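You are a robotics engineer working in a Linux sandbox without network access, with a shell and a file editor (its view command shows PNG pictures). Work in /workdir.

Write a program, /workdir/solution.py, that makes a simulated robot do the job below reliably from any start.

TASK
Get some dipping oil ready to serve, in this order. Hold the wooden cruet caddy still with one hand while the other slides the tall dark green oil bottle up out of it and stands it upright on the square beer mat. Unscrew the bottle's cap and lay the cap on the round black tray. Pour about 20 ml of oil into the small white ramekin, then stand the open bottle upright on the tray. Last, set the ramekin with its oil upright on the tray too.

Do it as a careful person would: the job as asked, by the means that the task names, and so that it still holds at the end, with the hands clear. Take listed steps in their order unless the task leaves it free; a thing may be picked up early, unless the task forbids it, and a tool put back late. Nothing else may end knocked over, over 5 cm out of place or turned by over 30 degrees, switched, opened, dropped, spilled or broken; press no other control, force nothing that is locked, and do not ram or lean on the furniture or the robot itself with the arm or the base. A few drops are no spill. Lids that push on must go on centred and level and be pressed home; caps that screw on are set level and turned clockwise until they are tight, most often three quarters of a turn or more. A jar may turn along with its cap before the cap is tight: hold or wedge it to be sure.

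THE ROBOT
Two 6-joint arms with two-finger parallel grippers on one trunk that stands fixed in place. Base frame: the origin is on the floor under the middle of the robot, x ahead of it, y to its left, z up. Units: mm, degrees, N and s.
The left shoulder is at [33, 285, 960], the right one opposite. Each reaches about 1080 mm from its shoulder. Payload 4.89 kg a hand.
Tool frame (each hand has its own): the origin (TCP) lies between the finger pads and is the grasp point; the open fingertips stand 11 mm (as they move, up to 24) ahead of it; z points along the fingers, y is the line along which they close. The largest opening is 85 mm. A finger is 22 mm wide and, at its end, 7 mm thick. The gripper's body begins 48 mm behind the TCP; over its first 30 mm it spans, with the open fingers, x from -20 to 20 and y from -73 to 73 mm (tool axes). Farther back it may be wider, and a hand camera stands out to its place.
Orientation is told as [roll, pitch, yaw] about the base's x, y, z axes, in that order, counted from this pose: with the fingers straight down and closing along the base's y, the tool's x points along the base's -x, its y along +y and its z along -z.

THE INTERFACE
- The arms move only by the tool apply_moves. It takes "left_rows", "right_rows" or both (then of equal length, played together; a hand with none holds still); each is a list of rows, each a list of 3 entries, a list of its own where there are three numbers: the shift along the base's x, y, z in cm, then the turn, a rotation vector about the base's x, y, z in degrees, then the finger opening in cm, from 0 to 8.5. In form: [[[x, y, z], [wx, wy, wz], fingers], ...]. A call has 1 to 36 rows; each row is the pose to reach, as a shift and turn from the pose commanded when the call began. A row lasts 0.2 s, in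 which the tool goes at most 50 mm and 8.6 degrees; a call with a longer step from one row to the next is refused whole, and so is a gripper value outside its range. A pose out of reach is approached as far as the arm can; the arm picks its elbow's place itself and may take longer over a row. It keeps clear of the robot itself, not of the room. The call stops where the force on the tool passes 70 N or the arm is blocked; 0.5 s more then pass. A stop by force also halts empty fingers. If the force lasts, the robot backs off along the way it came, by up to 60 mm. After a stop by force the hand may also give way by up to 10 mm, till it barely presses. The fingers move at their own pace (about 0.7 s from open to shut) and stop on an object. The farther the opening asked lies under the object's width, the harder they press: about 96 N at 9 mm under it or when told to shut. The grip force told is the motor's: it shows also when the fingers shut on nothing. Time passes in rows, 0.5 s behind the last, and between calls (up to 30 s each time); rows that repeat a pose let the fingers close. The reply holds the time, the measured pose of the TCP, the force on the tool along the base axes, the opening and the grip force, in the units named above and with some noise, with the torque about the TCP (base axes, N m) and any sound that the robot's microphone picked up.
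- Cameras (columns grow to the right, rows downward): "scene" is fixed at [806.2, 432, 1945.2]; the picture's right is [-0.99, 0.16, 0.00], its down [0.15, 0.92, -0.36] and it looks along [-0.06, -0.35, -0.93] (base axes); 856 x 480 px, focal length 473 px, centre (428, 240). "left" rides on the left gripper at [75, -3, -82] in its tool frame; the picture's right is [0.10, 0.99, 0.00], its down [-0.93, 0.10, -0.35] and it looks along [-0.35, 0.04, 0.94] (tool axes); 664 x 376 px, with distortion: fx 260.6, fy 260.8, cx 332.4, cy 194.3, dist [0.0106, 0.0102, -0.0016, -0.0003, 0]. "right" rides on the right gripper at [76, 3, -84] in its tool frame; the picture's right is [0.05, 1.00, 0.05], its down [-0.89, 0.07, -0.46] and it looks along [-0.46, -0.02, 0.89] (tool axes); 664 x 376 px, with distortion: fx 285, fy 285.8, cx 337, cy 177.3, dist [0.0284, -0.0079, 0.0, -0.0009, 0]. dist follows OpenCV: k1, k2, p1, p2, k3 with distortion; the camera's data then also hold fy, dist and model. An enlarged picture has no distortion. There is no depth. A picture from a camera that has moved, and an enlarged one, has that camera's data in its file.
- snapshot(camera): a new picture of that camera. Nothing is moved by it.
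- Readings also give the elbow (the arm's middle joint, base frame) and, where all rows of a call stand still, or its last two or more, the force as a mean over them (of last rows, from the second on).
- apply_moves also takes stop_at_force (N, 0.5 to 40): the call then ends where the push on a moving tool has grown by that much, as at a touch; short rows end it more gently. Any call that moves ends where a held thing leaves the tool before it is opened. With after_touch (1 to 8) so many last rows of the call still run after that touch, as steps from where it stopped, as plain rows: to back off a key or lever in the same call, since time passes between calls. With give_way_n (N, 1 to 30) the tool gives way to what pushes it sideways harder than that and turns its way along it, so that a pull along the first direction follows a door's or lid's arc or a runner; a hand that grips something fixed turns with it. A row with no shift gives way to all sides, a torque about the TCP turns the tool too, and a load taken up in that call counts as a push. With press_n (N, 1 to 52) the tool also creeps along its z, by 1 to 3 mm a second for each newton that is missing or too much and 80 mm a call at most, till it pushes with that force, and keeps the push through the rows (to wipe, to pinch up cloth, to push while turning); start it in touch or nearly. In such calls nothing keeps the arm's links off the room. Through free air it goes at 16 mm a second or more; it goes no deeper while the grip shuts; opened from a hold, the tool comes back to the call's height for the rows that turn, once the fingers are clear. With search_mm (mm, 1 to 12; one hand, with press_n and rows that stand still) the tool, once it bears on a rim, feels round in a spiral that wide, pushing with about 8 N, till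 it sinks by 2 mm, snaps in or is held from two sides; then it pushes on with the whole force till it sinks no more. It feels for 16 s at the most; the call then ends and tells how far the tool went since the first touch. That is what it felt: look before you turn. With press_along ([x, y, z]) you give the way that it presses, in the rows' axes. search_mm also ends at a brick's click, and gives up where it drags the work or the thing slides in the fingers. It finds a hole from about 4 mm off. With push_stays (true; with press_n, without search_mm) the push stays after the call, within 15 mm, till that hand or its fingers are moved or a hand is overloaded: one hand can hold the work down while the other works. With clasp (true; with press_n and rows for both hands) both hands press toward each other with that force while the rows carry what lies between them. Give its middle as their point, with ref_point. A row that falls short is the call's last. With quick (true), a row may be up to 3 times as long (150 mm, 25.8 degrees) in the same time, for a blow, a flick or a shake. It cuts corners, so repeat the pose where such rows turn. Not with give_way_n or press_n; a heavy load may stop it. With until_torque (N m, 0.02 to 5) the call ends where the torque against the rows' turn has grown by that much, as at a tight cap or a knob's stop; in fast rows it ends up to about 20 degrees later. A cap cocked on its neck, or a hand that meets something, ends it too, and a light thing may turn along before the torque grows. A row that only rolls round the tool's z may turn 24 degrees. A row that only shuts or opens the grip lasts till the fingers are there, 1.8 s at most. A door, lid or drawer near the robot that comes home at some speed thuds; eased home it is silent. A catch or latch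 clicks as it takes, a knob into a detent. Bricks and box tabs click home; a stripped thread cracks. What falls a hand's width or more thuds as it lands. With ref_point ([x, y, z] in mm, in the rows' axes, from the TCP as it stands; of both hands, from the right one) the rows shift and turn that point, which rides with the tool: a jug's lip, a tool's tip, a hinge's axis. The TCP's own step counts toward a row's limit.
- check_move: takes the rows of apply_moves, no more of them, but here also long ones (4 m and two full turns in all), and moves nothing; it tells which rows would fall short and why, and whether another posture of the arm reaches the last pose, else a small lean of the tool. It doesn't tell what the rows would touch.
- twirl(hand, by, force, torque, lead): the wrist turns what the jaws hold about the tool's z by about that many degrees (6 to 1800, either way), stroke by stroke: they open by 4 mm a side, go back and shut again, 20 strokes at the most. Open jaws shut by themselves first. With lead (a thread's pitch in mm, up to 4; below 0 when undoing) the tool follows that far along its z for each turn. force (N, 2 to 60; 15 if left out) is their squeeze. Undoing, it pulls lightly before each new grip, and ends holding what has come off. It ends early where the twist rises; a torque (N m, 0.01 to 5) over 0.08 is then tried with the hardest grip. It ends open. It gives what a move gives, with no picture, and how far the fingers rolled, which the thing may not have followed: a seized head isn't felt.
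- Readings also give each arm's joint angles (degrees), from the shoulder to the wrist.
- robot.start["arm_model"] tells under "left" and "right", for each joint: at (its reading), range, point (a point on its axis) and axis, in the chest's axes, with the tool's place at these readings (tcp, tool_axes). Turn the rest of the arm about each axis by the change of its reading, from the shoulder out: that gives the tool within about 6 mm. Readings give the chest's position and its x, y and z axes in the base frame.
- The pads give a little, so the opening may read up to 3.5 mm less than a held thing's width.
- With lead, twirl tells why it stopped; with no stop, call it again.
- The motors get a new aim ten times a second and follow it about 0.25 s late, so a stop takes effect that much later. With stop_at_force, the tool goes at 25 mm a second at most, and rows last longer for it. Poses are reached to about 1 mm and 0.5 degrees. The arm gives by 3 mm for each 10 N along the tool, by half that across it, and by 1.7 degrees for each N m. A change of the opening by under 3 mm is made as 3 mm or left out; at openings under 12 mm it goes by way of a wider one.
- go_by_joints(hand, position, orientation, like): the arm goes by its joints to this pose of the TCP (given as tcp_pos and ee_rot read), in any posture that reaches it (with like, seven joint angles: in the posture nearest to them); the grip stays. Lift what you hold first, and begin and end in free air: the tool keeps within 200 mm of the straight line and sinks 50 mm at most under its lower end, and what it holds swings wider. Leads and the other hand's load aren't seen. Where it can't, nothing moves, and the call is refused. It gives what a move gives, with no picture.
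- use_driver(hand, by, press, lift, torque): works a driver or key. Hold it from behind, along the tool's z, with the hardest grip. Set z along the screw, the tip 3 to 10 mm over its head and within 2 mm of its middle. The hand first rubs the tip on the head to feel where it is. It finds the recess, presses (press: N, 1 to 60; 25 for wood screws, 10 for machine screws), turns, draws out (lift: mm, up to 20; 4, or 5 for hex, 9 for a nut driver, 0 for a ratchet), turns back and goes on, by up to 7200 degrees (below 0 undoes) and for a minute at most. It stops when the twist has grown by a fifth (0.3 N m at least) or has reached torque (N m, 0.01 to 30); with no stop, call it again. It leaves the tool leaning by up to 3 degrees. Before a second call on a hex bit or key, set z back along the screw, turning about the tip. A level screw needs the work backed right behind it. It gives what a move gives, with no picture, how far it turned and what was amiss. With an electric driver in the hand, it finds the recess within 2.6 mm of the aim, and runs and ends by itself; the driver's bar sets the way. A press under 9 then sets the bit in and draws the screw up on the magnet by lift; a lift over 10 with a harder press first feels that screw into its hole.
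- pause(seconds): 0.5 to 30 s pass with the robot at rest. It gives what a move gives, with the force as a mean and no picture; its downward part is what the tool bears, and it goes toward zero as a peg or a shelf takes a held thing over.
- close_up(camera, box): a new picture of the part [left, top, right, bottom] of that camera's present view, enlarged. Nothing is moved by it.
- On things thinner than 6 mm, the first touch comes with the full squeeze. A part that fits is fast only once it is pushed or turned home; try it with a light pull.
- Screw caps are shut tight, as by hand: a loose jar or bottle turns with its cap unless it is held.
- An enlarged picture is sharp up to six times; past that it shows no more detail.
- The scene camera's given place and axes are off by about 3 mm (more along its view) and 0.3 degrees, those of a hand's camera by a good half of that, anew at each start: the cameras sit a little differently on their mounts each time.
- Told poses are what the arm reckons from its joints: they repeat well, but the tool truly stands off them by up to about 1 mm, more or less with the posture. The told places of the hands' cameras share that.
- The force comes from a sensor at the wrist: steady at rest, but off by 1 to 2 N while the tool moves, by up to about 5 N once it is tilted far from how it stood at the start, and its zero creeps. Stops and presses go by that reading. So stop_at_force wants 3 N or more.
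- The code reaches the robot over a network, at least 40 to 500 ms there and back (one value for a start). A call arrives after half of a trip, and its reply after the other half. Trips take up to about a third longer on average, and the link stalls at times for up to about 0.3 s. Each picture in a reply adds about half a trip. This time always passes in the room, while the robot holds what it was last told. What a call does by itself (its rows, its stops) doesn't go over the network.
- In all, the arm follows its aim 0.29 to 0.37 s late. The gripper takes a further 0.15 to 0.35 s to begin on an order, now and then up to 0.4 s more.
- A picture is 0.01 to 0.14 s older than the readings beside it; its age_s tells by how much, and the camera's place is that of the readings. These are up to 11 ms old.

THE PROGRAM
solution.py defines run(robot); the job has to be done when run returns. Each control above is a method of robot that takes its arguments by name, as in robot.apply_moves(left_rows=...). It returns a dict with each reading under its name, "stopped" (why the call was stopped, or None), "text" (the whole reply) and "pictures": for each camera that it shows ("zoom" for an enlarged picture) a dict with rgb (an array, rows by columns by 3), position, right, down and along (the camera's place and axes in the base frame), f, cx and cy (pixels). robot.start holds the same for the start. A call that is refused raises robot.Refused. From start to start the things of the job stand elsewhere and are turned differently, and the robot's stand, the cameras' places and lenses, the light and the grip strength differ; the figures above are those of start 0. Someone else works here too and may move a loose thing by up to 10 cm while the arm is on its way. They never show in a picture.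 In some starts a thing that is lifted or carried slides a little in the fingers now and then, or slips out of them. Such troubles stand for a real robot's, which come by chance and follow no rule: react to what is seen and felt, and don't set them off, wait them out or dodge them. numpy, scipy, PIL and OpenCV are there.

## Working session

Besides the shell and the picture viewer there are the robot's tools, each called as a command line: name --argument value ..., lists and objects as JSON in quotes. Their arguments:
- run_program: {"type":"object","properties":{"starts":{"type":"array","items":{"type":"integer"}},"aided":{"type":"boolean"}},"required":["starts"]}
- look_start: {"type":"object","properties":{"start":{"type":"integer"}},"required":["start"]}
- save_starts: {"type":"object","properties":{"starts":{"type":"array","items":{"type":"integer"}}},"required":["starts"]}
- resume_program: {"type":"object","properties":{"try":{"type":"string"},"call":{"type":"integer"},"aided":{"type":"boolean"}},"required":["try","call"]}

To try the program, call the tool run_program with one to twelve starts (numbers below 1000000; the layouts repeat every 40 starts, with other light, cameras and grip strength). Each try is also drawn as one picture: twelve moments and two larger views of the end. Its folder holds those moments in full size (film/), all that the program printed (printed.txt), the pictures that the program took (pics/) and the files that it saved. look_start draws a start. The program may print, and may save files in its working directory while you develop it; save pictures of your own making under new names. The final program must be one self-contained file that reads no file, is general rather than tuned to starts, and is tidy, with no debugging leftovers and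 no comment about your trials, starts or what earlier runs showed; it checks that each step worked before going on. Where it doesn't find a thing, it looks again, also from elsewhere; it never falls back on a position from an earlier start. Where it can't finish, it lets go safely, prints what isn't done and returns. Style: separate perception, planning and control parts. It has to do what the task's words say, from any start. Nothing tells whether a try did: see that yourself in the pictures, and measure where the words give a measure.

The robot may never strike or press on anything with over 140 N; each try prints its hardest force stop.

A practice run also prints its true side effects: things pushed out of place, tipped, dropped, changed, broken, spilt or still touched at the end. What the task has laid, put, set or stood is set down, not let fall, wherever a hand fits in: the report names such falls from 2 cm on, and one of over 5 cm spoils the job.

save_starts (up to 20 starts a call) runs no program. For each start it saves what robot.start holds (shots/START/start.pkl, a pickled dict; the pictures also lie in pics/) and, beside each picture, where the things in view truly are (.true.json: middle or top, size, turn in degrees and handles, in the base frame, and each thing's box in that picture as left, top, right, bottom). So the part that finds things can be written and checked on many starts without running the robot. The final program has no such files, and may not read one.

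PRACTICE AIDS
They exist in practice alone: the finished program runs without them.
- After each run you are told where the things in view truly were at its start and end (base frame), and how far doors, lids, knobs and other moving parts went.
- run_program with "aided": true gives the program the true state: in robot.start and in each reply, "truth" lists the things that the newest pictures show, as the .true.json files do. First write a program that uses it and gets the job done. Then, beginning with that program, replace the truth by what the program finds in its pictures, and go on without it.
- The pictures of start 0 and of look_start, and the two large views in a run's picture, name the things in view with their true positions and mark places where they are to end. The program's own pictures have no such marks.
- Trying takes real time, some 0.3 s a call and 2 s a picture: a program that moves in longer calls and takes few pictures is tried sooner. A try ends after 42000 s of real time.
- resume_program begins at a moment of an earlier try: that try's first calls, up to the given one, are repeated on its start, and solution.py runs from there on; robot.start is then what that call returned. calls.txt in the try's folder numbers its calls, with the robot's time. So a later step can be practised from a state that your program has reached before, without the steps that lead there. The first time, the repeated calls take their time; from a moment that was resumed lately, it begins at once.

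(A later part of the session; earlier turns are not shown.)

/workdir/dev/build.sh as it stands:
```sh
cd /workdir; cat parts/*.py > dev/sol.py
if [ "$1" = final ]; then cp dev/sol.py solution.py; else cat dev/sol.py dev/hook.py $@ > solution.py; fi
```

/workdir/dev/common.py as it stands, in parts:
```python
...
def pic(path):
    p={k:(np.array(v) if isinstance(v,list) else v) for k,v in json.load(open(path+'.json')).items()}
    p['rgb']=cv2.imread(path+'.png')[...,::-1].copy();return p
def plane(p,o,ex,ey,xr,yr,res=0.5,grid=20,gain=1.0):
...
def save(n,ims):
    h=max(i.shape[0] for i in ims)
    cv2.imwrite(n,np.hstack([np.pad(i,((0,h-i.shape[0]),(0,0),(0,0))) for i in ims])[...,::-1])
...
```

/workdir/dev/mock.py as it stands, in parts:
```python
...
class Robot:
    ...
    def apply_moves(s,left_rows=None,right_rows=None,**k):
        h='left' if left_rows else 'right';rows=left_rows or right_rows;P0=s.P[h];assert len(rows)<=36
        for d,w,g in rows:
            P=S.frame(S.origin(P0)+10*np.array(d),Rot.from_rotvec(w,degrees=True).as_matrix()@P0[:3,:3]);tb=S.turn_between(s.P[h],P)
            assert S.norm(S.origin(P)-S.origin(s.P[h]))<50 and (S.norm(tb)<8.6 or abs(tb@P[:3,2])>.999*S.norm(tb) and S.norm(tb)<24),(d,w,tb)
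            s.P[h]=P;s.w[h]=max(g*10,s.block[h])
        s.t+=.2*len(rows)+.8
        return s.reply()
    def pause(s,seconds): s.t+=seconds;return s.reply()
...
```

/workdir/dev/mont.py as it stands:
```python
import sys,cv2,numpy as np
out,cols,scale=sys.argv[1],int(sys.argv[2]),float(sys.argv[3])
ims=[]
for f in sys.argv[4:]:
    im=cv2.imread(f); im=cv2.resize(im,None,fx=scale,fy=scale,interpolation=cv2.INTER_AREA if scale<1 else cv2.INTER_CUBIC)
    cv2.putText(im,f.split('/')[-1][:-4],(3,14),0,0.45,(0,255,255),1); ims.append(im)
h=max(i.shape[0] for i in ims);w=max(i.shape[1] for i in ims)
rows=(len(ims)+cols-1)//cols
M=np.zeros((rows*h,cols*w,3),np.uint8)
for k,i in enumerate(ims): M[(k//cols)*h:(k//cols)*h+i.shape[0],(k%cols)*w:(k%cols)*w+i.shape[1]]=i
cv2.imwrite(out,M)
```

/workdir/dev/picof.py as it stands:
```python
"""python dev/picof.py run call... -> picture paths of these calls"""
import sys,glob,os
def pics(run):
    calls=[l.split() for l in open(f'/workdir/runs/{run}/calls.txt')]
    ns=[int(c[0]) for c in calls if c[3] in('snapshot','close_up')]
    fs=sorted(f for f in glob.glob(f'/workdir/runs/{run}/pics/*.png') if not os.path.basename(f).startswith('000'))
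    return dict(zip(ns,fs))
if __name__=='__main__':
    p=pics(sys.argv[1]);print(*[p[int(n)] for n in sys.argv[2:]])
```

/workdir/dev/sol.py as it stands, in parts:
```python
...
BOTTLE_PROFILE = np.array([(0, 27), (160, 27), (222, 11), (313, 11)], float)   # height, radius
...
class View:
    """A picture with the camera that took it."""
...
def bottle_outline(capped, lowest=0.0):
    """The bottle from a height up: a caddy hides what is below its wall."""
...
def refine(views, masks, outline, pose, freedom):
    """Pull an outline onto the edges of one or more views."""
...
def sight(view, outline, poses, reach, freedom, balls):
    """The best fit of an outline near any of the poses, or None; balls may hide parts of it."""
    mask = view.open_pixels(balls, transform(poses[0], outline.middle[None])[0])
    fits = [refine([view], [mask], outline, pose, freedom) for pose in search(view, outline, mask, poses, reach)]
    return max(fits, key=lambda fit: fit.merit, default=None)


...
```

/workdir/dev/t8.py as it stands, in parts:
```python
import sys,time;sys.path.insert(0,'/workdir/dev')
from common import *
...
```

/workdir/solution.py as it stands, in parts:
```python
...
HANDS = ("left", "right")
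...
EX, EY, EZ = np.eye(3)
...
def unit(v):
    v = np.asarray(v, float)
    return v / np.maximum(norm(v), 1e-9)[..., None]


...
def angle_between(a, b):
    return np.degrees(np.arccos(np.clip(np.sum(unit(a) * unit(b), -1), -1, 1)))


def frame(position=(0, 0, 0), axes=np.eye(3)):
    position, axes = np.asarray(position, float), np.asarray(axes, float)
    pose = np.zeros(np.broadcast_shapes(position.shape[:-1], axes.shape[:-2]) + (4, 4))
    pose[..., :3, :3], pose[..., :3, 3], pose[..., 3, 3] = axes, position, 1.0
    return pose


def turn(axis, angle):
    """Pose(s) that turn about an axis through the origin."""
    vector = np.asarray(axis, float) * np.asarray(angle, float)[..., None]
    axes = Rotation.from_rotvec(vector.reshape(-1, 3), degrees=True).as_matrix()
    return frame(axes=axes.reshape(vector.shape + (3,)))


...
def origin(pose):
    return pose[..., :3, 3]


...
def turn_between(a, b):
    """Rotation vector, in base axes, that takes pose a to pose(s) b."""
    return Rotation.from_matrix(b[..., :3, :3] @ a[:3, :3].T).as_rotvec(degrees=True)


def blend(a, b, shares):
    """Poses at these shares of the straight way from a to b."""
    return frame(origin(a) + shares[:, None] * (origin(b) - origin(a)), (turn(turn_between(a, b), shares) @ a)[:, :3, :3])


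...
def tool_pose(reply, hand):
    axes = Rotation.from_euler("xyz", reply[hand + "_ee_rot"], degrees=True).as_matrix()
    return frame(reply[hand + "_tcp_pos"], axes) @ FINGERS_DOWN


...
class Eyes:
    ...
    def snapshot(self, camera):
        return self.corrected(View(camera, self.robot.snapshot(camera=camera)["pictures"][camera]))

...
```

View /tmp/a.png

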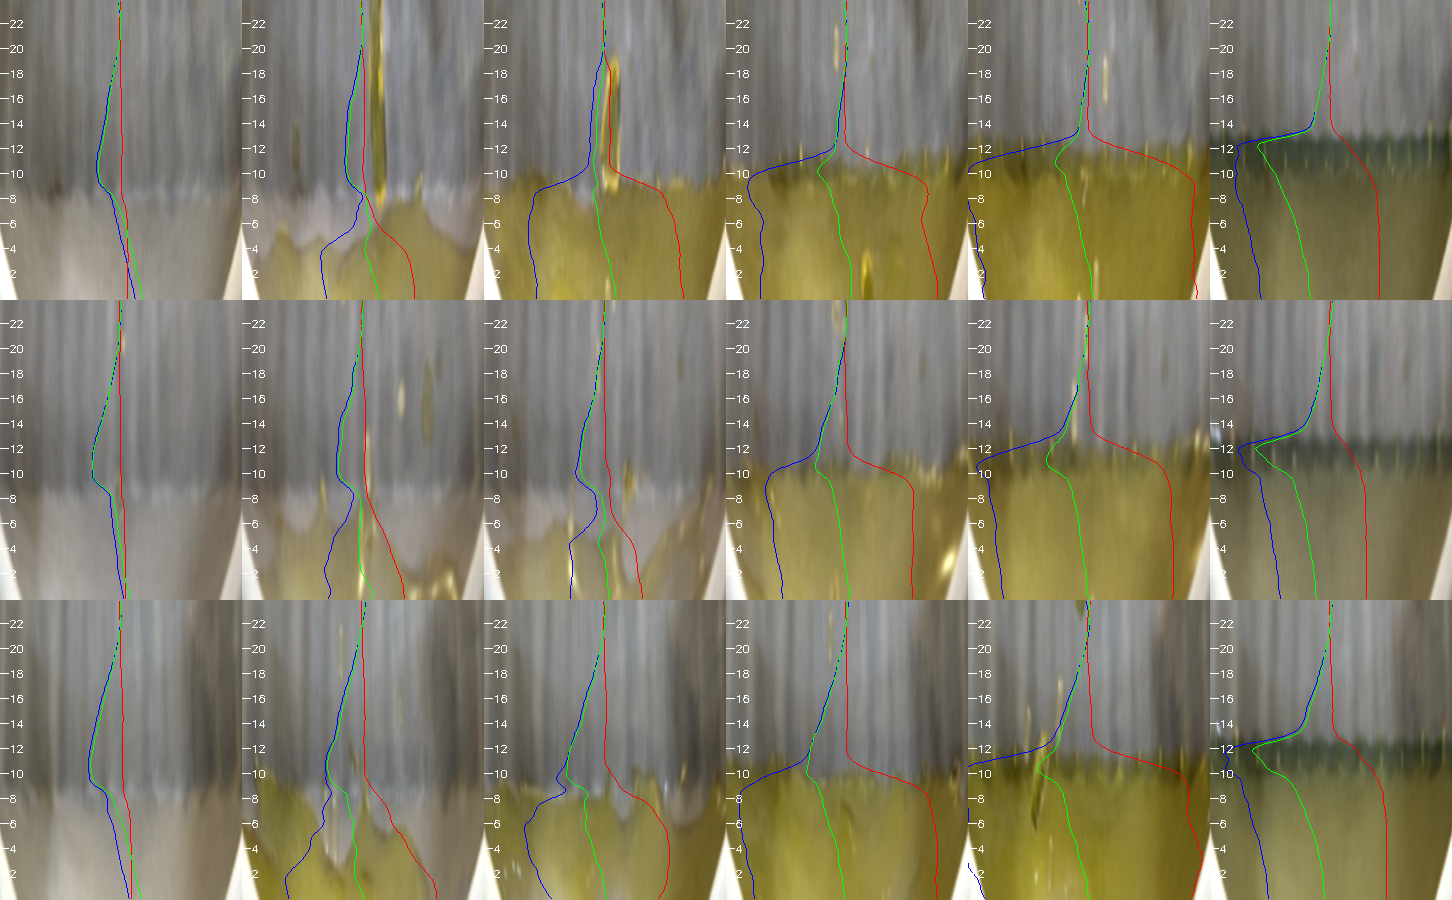

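```bash
cd /workdir && cat > dev/dump.py <<'E'

def _dump(robot, r):
    h = min(HANDS, key=lambda h: r[h + '_grip_width'])
    def go(poses):
        nonlocal r
        here = tool_pose(r, h)
        rows = [[(s / 10).tolist(), w.tolist(), 0.0] for s, w in zip(origin(poses) - origin(here), turn_between(here, poses))]
        r = robot.apply_moves(**{h + '_rows': rows}); print(r['stopped'], r[h + '_tcp_pos'], r[h + '_ee_rot'], r[h + '_grip_width'])
    P = tool_pose(r, h); z = P[:3, 2]
    go(blend(P, frame((650, origin(P)[1], 1200), P[:3, :3]), np.linspace(0, 1, 21)[1:]))
    P = tool_pose(r, h); pitch = 90 - angle_between(z, -EZ)
    Q = frame((800, origin(P)[1], 1300), (turn(unit(np.cross(z, EZ)), pitch + 20) @ P)[:3, :3])
    go(blend(P, Q, np.linspace(0, 1, 25)[1:]))
    go(tool_pose(r, h) @ turn(EZ, np.linspace(0, 170, 24)[1:]))
    robot.pause(seconds=10); robot.snapshot(camera=h)
def run(robot): _dump(robot, robot.start)
E
cat parts/*.py dev/dump.py > solution.py; grep -n 'ramekin err' runs/011_start{0,38}/printed.txt | cut -c1-100
```

```text
runs/011_start0/printed.txt:161:191 306.5 l follow 4 [756.3  13.7 828.1] F [-0.1  0.2 -2.5] M [0.06,
runs/011_start0/printed.txt:162:192 313.2 l follow 27 [771.6 289.7 834.6] F [-0.7  0.8 -1.8] M [-0.1
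runs/011_start0/printed.txt:164:195 315.1 l follow 1 [764.3 286.5 833.6] F [-0.7  1.1 -2.3] M [-0.19
runs/011_start0/printed.txt:165:196 318.7 l lower 25 [764.6 286.4 798.8] F [-0.1  1.2 -1.3] M [-0.14
runs/011_start38/printed.txt:140:166 301.9 l follow 4 [ 774.1 -131.7  823.4] F [ 0.5 -0.2 -2.3] M [0
runs/011_start38/printed.txt:141:167 310.5 l follow 32 [955.7 294.4 831.2] F [ 0.4 -0.1 -2.7] M [0.0
runs/011_start38/printed.txt:143:170 312.7 l follow 1 [952.8 290.2 830.4] F [ 0.2  0.1 -2.4] M [0.08
runs/011_start38/printed.txt:144:171 316.2 l lower 25 [953.5 290.  797.3] F [0.5 0.4 0. ] M [0.0, 0.
```

resume_program --try "011_start13" --call 174

```text
start 13: the program ran to its end; ended at 302 s after 5 calls; force stops 0; side effects: oil ramekin tipped; spilled 21 ml or g; oil ramekin is still touched; something was spilt; picture: runs/012_start13/film.png
truly, at the start (base frame, mm): cruet caddy middle [961.0, 42.0, 933.0], turned 105.0 degrees; tall oil bottle middle [980.0, 8.0, 905.0], turned 10.0 degrees; beer mat middle [1009.0, -362.0, 741.0], turned -4.0 degrees; round tray middle [791.0, 278.0, 753.0], turned 71.0 degrees; ramekin middle [786.0, -140.0, 763.0], turned -171.0 degrees
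truly, at the end (base frame, mm): cruet caddy middle [961.0, 42.0, 933.0], turned 105.0 degrees; tall oil bottle middle [791.0, 184.0, 901.0], turned -25.0 degrees; beer mat middle [1009.0, -362.0, 741.0], turned -4.0 degrees; round tray middle [791.0, 278.0, 753.0], turned 71.0 degrees; ramekin middle [840.0, -65.0, 1309.0], turned 120.0 degrees
truly, parts that move: menu left panel turns from 172 (shut) to 0 (open) degrees: 41 at the start, 41 to 41 on the way, 41 at the end; menu right panel turns from 172 (shut) to 0 (open) degrees: 43 at the start, 43 to 43 on the way, 43 at the end
None [650.5, -97.9, 1199.6] [0.0, -17.7, -15.0] 6.7
None [799.8, -98.3, 1299.6] [179.9, -70.2, 165.2] 6.7
None [799.7, -97.9, 1300.0] [153.3, 68.3, -43.2] 6.7
```

```bash
cd /workdir && ls runs | tail -5 && ls dev parts
grep -v '^\s*$' runs/011_start0/printed.txt | sed -n 8,45p | cut -c1-190
```

```text
011_start0
011_start13
011_start38
011_start7
012_start13
dev:
build.sh
common.py
dump.py
explib.py
hook.py
mock.py
mockall.sh
mont.py
picof.py
sol.py
t1.py
t2.py
t3.py
t4.py
t5.py
t6.py
t7.py
t8.py

parts:
00_base.py
05_model.py
10_see.py
12_clutter.py
14_eyes.py
20_plan.py
30_control.py
40_job.py
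  see bottle l#22:1.00/1.00 r#23:0.94/1.00 2 [988.4  -2.3 750.6] err [-4.6  1.7  2.1]
table 742.4497637332202 scene err [-1.3  1.1 -0.9] clutter 6249
24 26.2 l follow 16 [834.1  17.  935.4] F [ 0.7  0.8 -5.5] M [-0.36, -0.7, -0.15] w 33.8   
  see caddy r#25:0.72/0.91 l#26:0.71/0.72 2 [967.4  32.  740.6] err [-1.6  2.  -0.4]
27 30.7 l follow 12 [885.7  -1.4 914.8] F [ 0.4  0.7 -5.4] M [-0.35, -0.7, -0.12] w 33.8   
28 32.7 l set_fingers 2 [885.7  -1.2 914.8] F [ 0.1  1.  -5.2] M [-0.51, -0.62, -0.07] w 8.7   
29 37.1 r follow 16 [ 959.6  -64.9 1012.8] F [0.9 0.4 0.3] M [-0.04, -0.05, 0.13] w 46.0   
  see bottle r#30:NONE 0 [988.4  -2.3 750.6] err [-3.6  1.7  2.1]
31 40.6 r follow 11 [ 827.7  -64.2 1268.5] F [ 1.6  0.2 -0.6] M [0.0, 0.09, 0.03] w 46.0   
32 42.4 r set_fingers 2 [ 827.7  -64.2 1268.6] F [ 1.8  0.4 -0.5] M [-0.03, 0.13, 0.02] w 85.1   
  see bottle r#33:0.95/1.00 1 [987.6  -0.7 750.5] err [-4.4  3.3  2. ]
34 46.1 r follow 10 [ 958.7  -63.3 1013.6] F [1.  0.8 1.6] M [-0.2, -0.01, 0.09] w 46.4   
  see bottle r#35:0.59/0.88 1 [985.5 -10.9 744. ] err [-6.5 -6.9 -4.5]
36 50.5 r follow 16 [982.2 -17.4 984.9] F [1.5 0.1 0.4] M [-0.01, -0.04, 0.22] w 46.4   
37 52.4 r set_fingers 2 [982.3 -17.6 984.4] F [ 1.2 -0.2  1.3] M [-0.17, -0.04, 0.13] w 24.7   
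38 57.4 r follow 21 [ 944.4  -99.1 1091.2] F [ 1.1  1.  -5. ] M [-0.14, -0.02, 0.09] w 24.3   bottle err [-4.5 -8.6 -5.1] tilt 0.2/0
  see mat l#39:0.84/0.62 1 [1014.7 -162.1  736.8] err [ 14.7 -21.1  -3.4]
40 61.9 r follow 16 [1006.9 -162.6 1014.6] F [ 2.  -0.5 -4.8] M [0.03, 0.25, 0.02] w 24.3   bottle err [-10.6  -0.6  -4.6] tilt 0.3/1
  see mat l#41:0.79/0.56 s#42:1.00/0.54 2 [1004.7 -147.8  736.4] err [ 4.7 -6.8 -3.8]
43 64.2 r follow 3 [ 997.1 -148.8 1014.9] F [ 2.9 -1.4 -4.9] M [0.1, 0.25, 0.19] w 24.3   bottle err [-11.   -1.   -5.3] tilt 0.3/1
  see mat l#44:0.79/0.63 s#45:1.00/0.52 1 [ 995.6 -141.5  736.4] err [-4.4 -0.5 -3.8]
46 66.3 r follow 2 [ 988.4 -142.2 1015.1] F [ 2.4 -0.8 -5.5] M [0.09, 0.2, 0.06] w 24.3   bottle err [-11.1  -1.1  -5.1] tilt 0.4/0
47 70.2 r lower 25 [ 988.2 -141.8  978.2] F [ 2.9 -0.2 -3.1] M [0.13, 0.02, 0.07] w 24.3 stopped in row 16 (right hand): the force on the tool changed by as much as was asked; the commanded 
48 72.1 r set_fingers 2 [ 988.3 -141.9  978.2] F [ 2.6 -0.4  0.2] M [0.07, 0.14, 0.03] w 46.4   
49 73.9 r follow 5 [ 927.5 -147.7 1000.5] F [ 2.7 -0.8 -0.2] M [0.09, 0.07, 0.08] w 46.7   
50 75.6 l set_fingers 2 [885.7  -1.1 914.8] F [ 0.5  0.8 -4.7] M [-0.32, -0.61, -0.15] w 33.4   
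51 77.4 l follow 5 [837.8  18.  934.4] F [ 1.   1.  -5.8] M [-0.38, -0.73, -0.19] w 33.4   
  see bottle r#52:0.77/0.65 l#53:1.00/0.56 2 [1009.3 -137.6  740.7] err [ 2.3  2.4 -1.8]
  see mat l#54:NONE s#55:0.93/0.54 1 [ 995.5 -141.4  736.5] err [-4.5 -0.4 -3.7]
56 83.2 l follow 16 [ 500.1  350.8 1221.8] F [-0.9 -0.1 -2. ] M [-0.07, -0.26, 0.02] w 33.4   
57 85.2 l set_fingers 2 [ 499.7  350.6 1222. ] F [-0.6  0.3 -1.8] M [-0.11, -0.19, -0.02] w 85.1   
58 87.1 r follow 5 [ 942.5 -161.3  893.5] F [ 2.  -0.3  0.2] M [0.06, 0.08, 0.1] w 46.4   
59 88.9 r set_fingers 2 [ 942.5 -161.8  893.5] F [ 2.  -0.2  0.8] M [0.02, 0.16, 0.09] w 85.1   
  see bottle r#60:0.98/0.49 l#61:0.97/0.74 2 [1005.2 -137.9  741.7] err [-1.8  2.1 -0.8]
62 93.8 r follow 16 [1002.9 -138.6  863.4] F [ 1.3  0.1 -0.3] M [0.02, 0.0, 0.01] w 85.1   
63 96.5 r set_fingers 2 [1002.6 -139.2  863.7] F [ 1.6 -0.6  2.6] M [0.07, 0.04, 0.02] w 52.8   
64 98.2 r follow 4 [1003.2 -137.9  898.1] F [ 1.8 -0.4 -5.8] M [0.07, 0.03, 0.07] w 52.8   bottle err [-1.2  0.1  0.3] tilt 0.1/1
65 103.7 r follow 22 [660.6  63.9 893.7] F [ 2.6 -1.  -5.1] M [0.09, 0.15, 0.15] w 52.8   bottle err [-1.8 -0.7 -0.1] tilt 0.2/0
```

```bash
cd /workdir && python dev/mont.py /tmp/m.png 3 0.7 $(python dev/picof.py 011_start0 30 35 39 41 42 54) $(python dev/picof.py 011_start38 28 41) $(python dev/picof.py 011_start13 46)
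```

```text
(no output)
```

View /tmp/m.png

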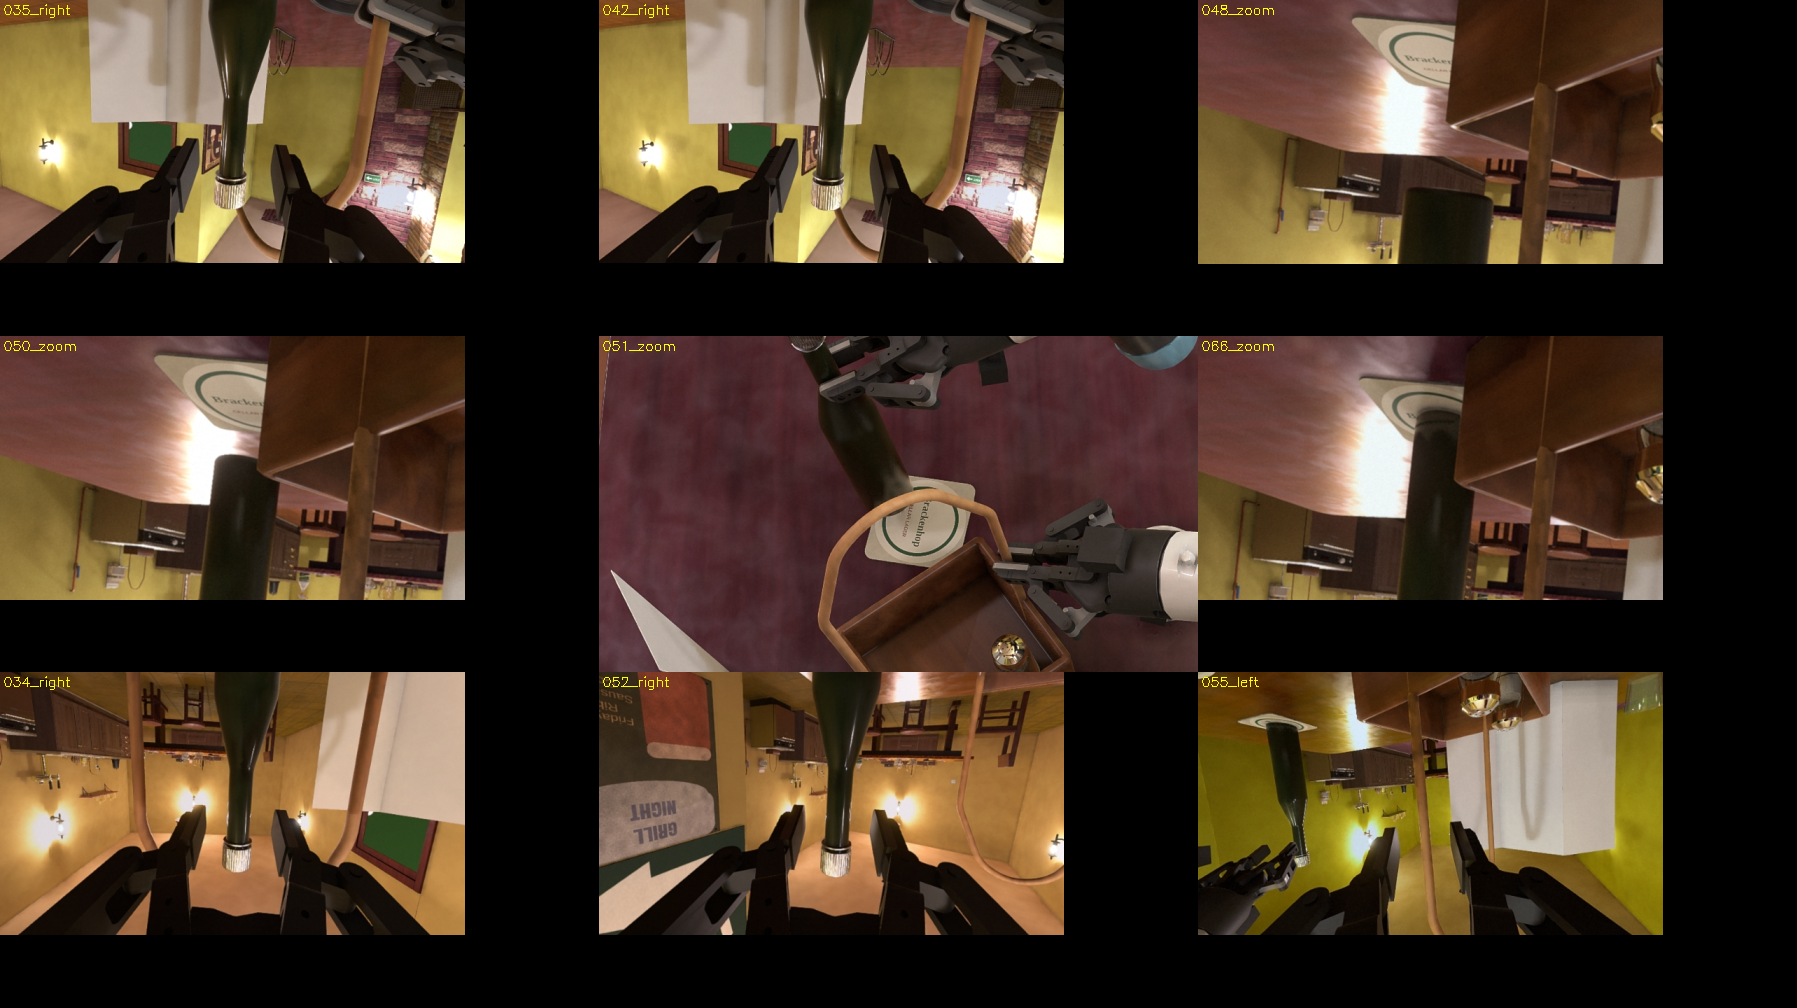

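```bash
cd /workdir && sh dev/build.sh && cat > dev/t9.py <<'E'
import sys,time;sys.path.insert(0,'/workdir/dev')
from common import *
from picof import pics
import sol as S
np.set_printoptions(linewidth=250,precision=1,suppress=True)
ims=[]
for run,k,p in [('011_start0',30,[992,-4,749]),('011_start38',28,[1027,-196,746]),('011_start38',41,[750,-370,739]),('011_start13',31,[980,9,749]),('011_start13',54,[1011,-363,742]),('011_start13',162,[791,184,745])]:
    d=pic(pics(run)[k][:-4]);v=S.View('x',d)
    ex=S.unit(np.cross(S.EZ,v.eye-p))
    im=plane(d,p,ex,S.EZ,(-40,40),(60,330),.3,0,1.5)
    for sg in(1,-1): cv2.polylines(im,[np.c_[(40+sg*S.BOTTLE_PROFILE[:,1])/.3,(330-S.BOTTLE_PROFILE[:,0])/.3].astype(np.int32)],False,(0,255,255),1)
    for z in range(80,330,20): cv2.putText(im,'-'+str(z),(0,int((330-z)/.3)+4),0,.35,(255,0,0))
    ims.append(im)
    O=S.bottle_outline(k<100,110. if k<35 else 0)
    f=S.refine([v],[np.ones(v.rgb.shape[:2],np.uint8)],O,S.frame(p),'xyz');print(S.origin(f.pose)-p,f.match,f.in_sight,v.eye-p)
    f=S.sight(v,O,S.frame(p)[None],16,'xyz',S.NO_BALLS);print('   ',S.origin(f.pose)-p,f.match,f.in_sight)
save('/tmp/a.png',ims)
E
python dev/t9.py
```

```text
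[-4.9 -4.1 -3.6] 0.7833333333333333 0.9090909090909091 [ -79.4 -155.4  221.4]
    [-1.8  2.3 -8. ] 0.4406779661016949 0.8939393939393939
[ 6.3 -1.  -0.7] 0.8548387096774194 0.9393939393939394 [-176.    -2.2  219.8]
    [ 3.4 -1.  -2.4] 0.819672131147541 0.9242424242424242
[ 9.7 -6.4  4. ] 0.7419354838709677 0.6262626262626263 [-146.2   81.3  220.3]
    [ -0.2  -0.4 -12.8] 0.6206896551724138 0.5858585858585859
[-1.1 -5.4 -1.2] 0.7575757575757576 1.0 [ -79.8 -166.   214.4]
    [ -2.2  -8.5 -11.6] 0.5303030303030303 1.0
[-4.3 -3.7 -0.9] 0.9090909090909091 1.0 [-594.9  699.2  515.3]
    [-4.1 -3.9 -1.1] 0.9292929292929293 1.0
[-0.6 -3.1  1. ] 1.0 0.782051282051282 [-106.7 -159.2  114.2]
    [-0.6 -3.1  1. ] 0.9836065573770492 0.782051282051282
```

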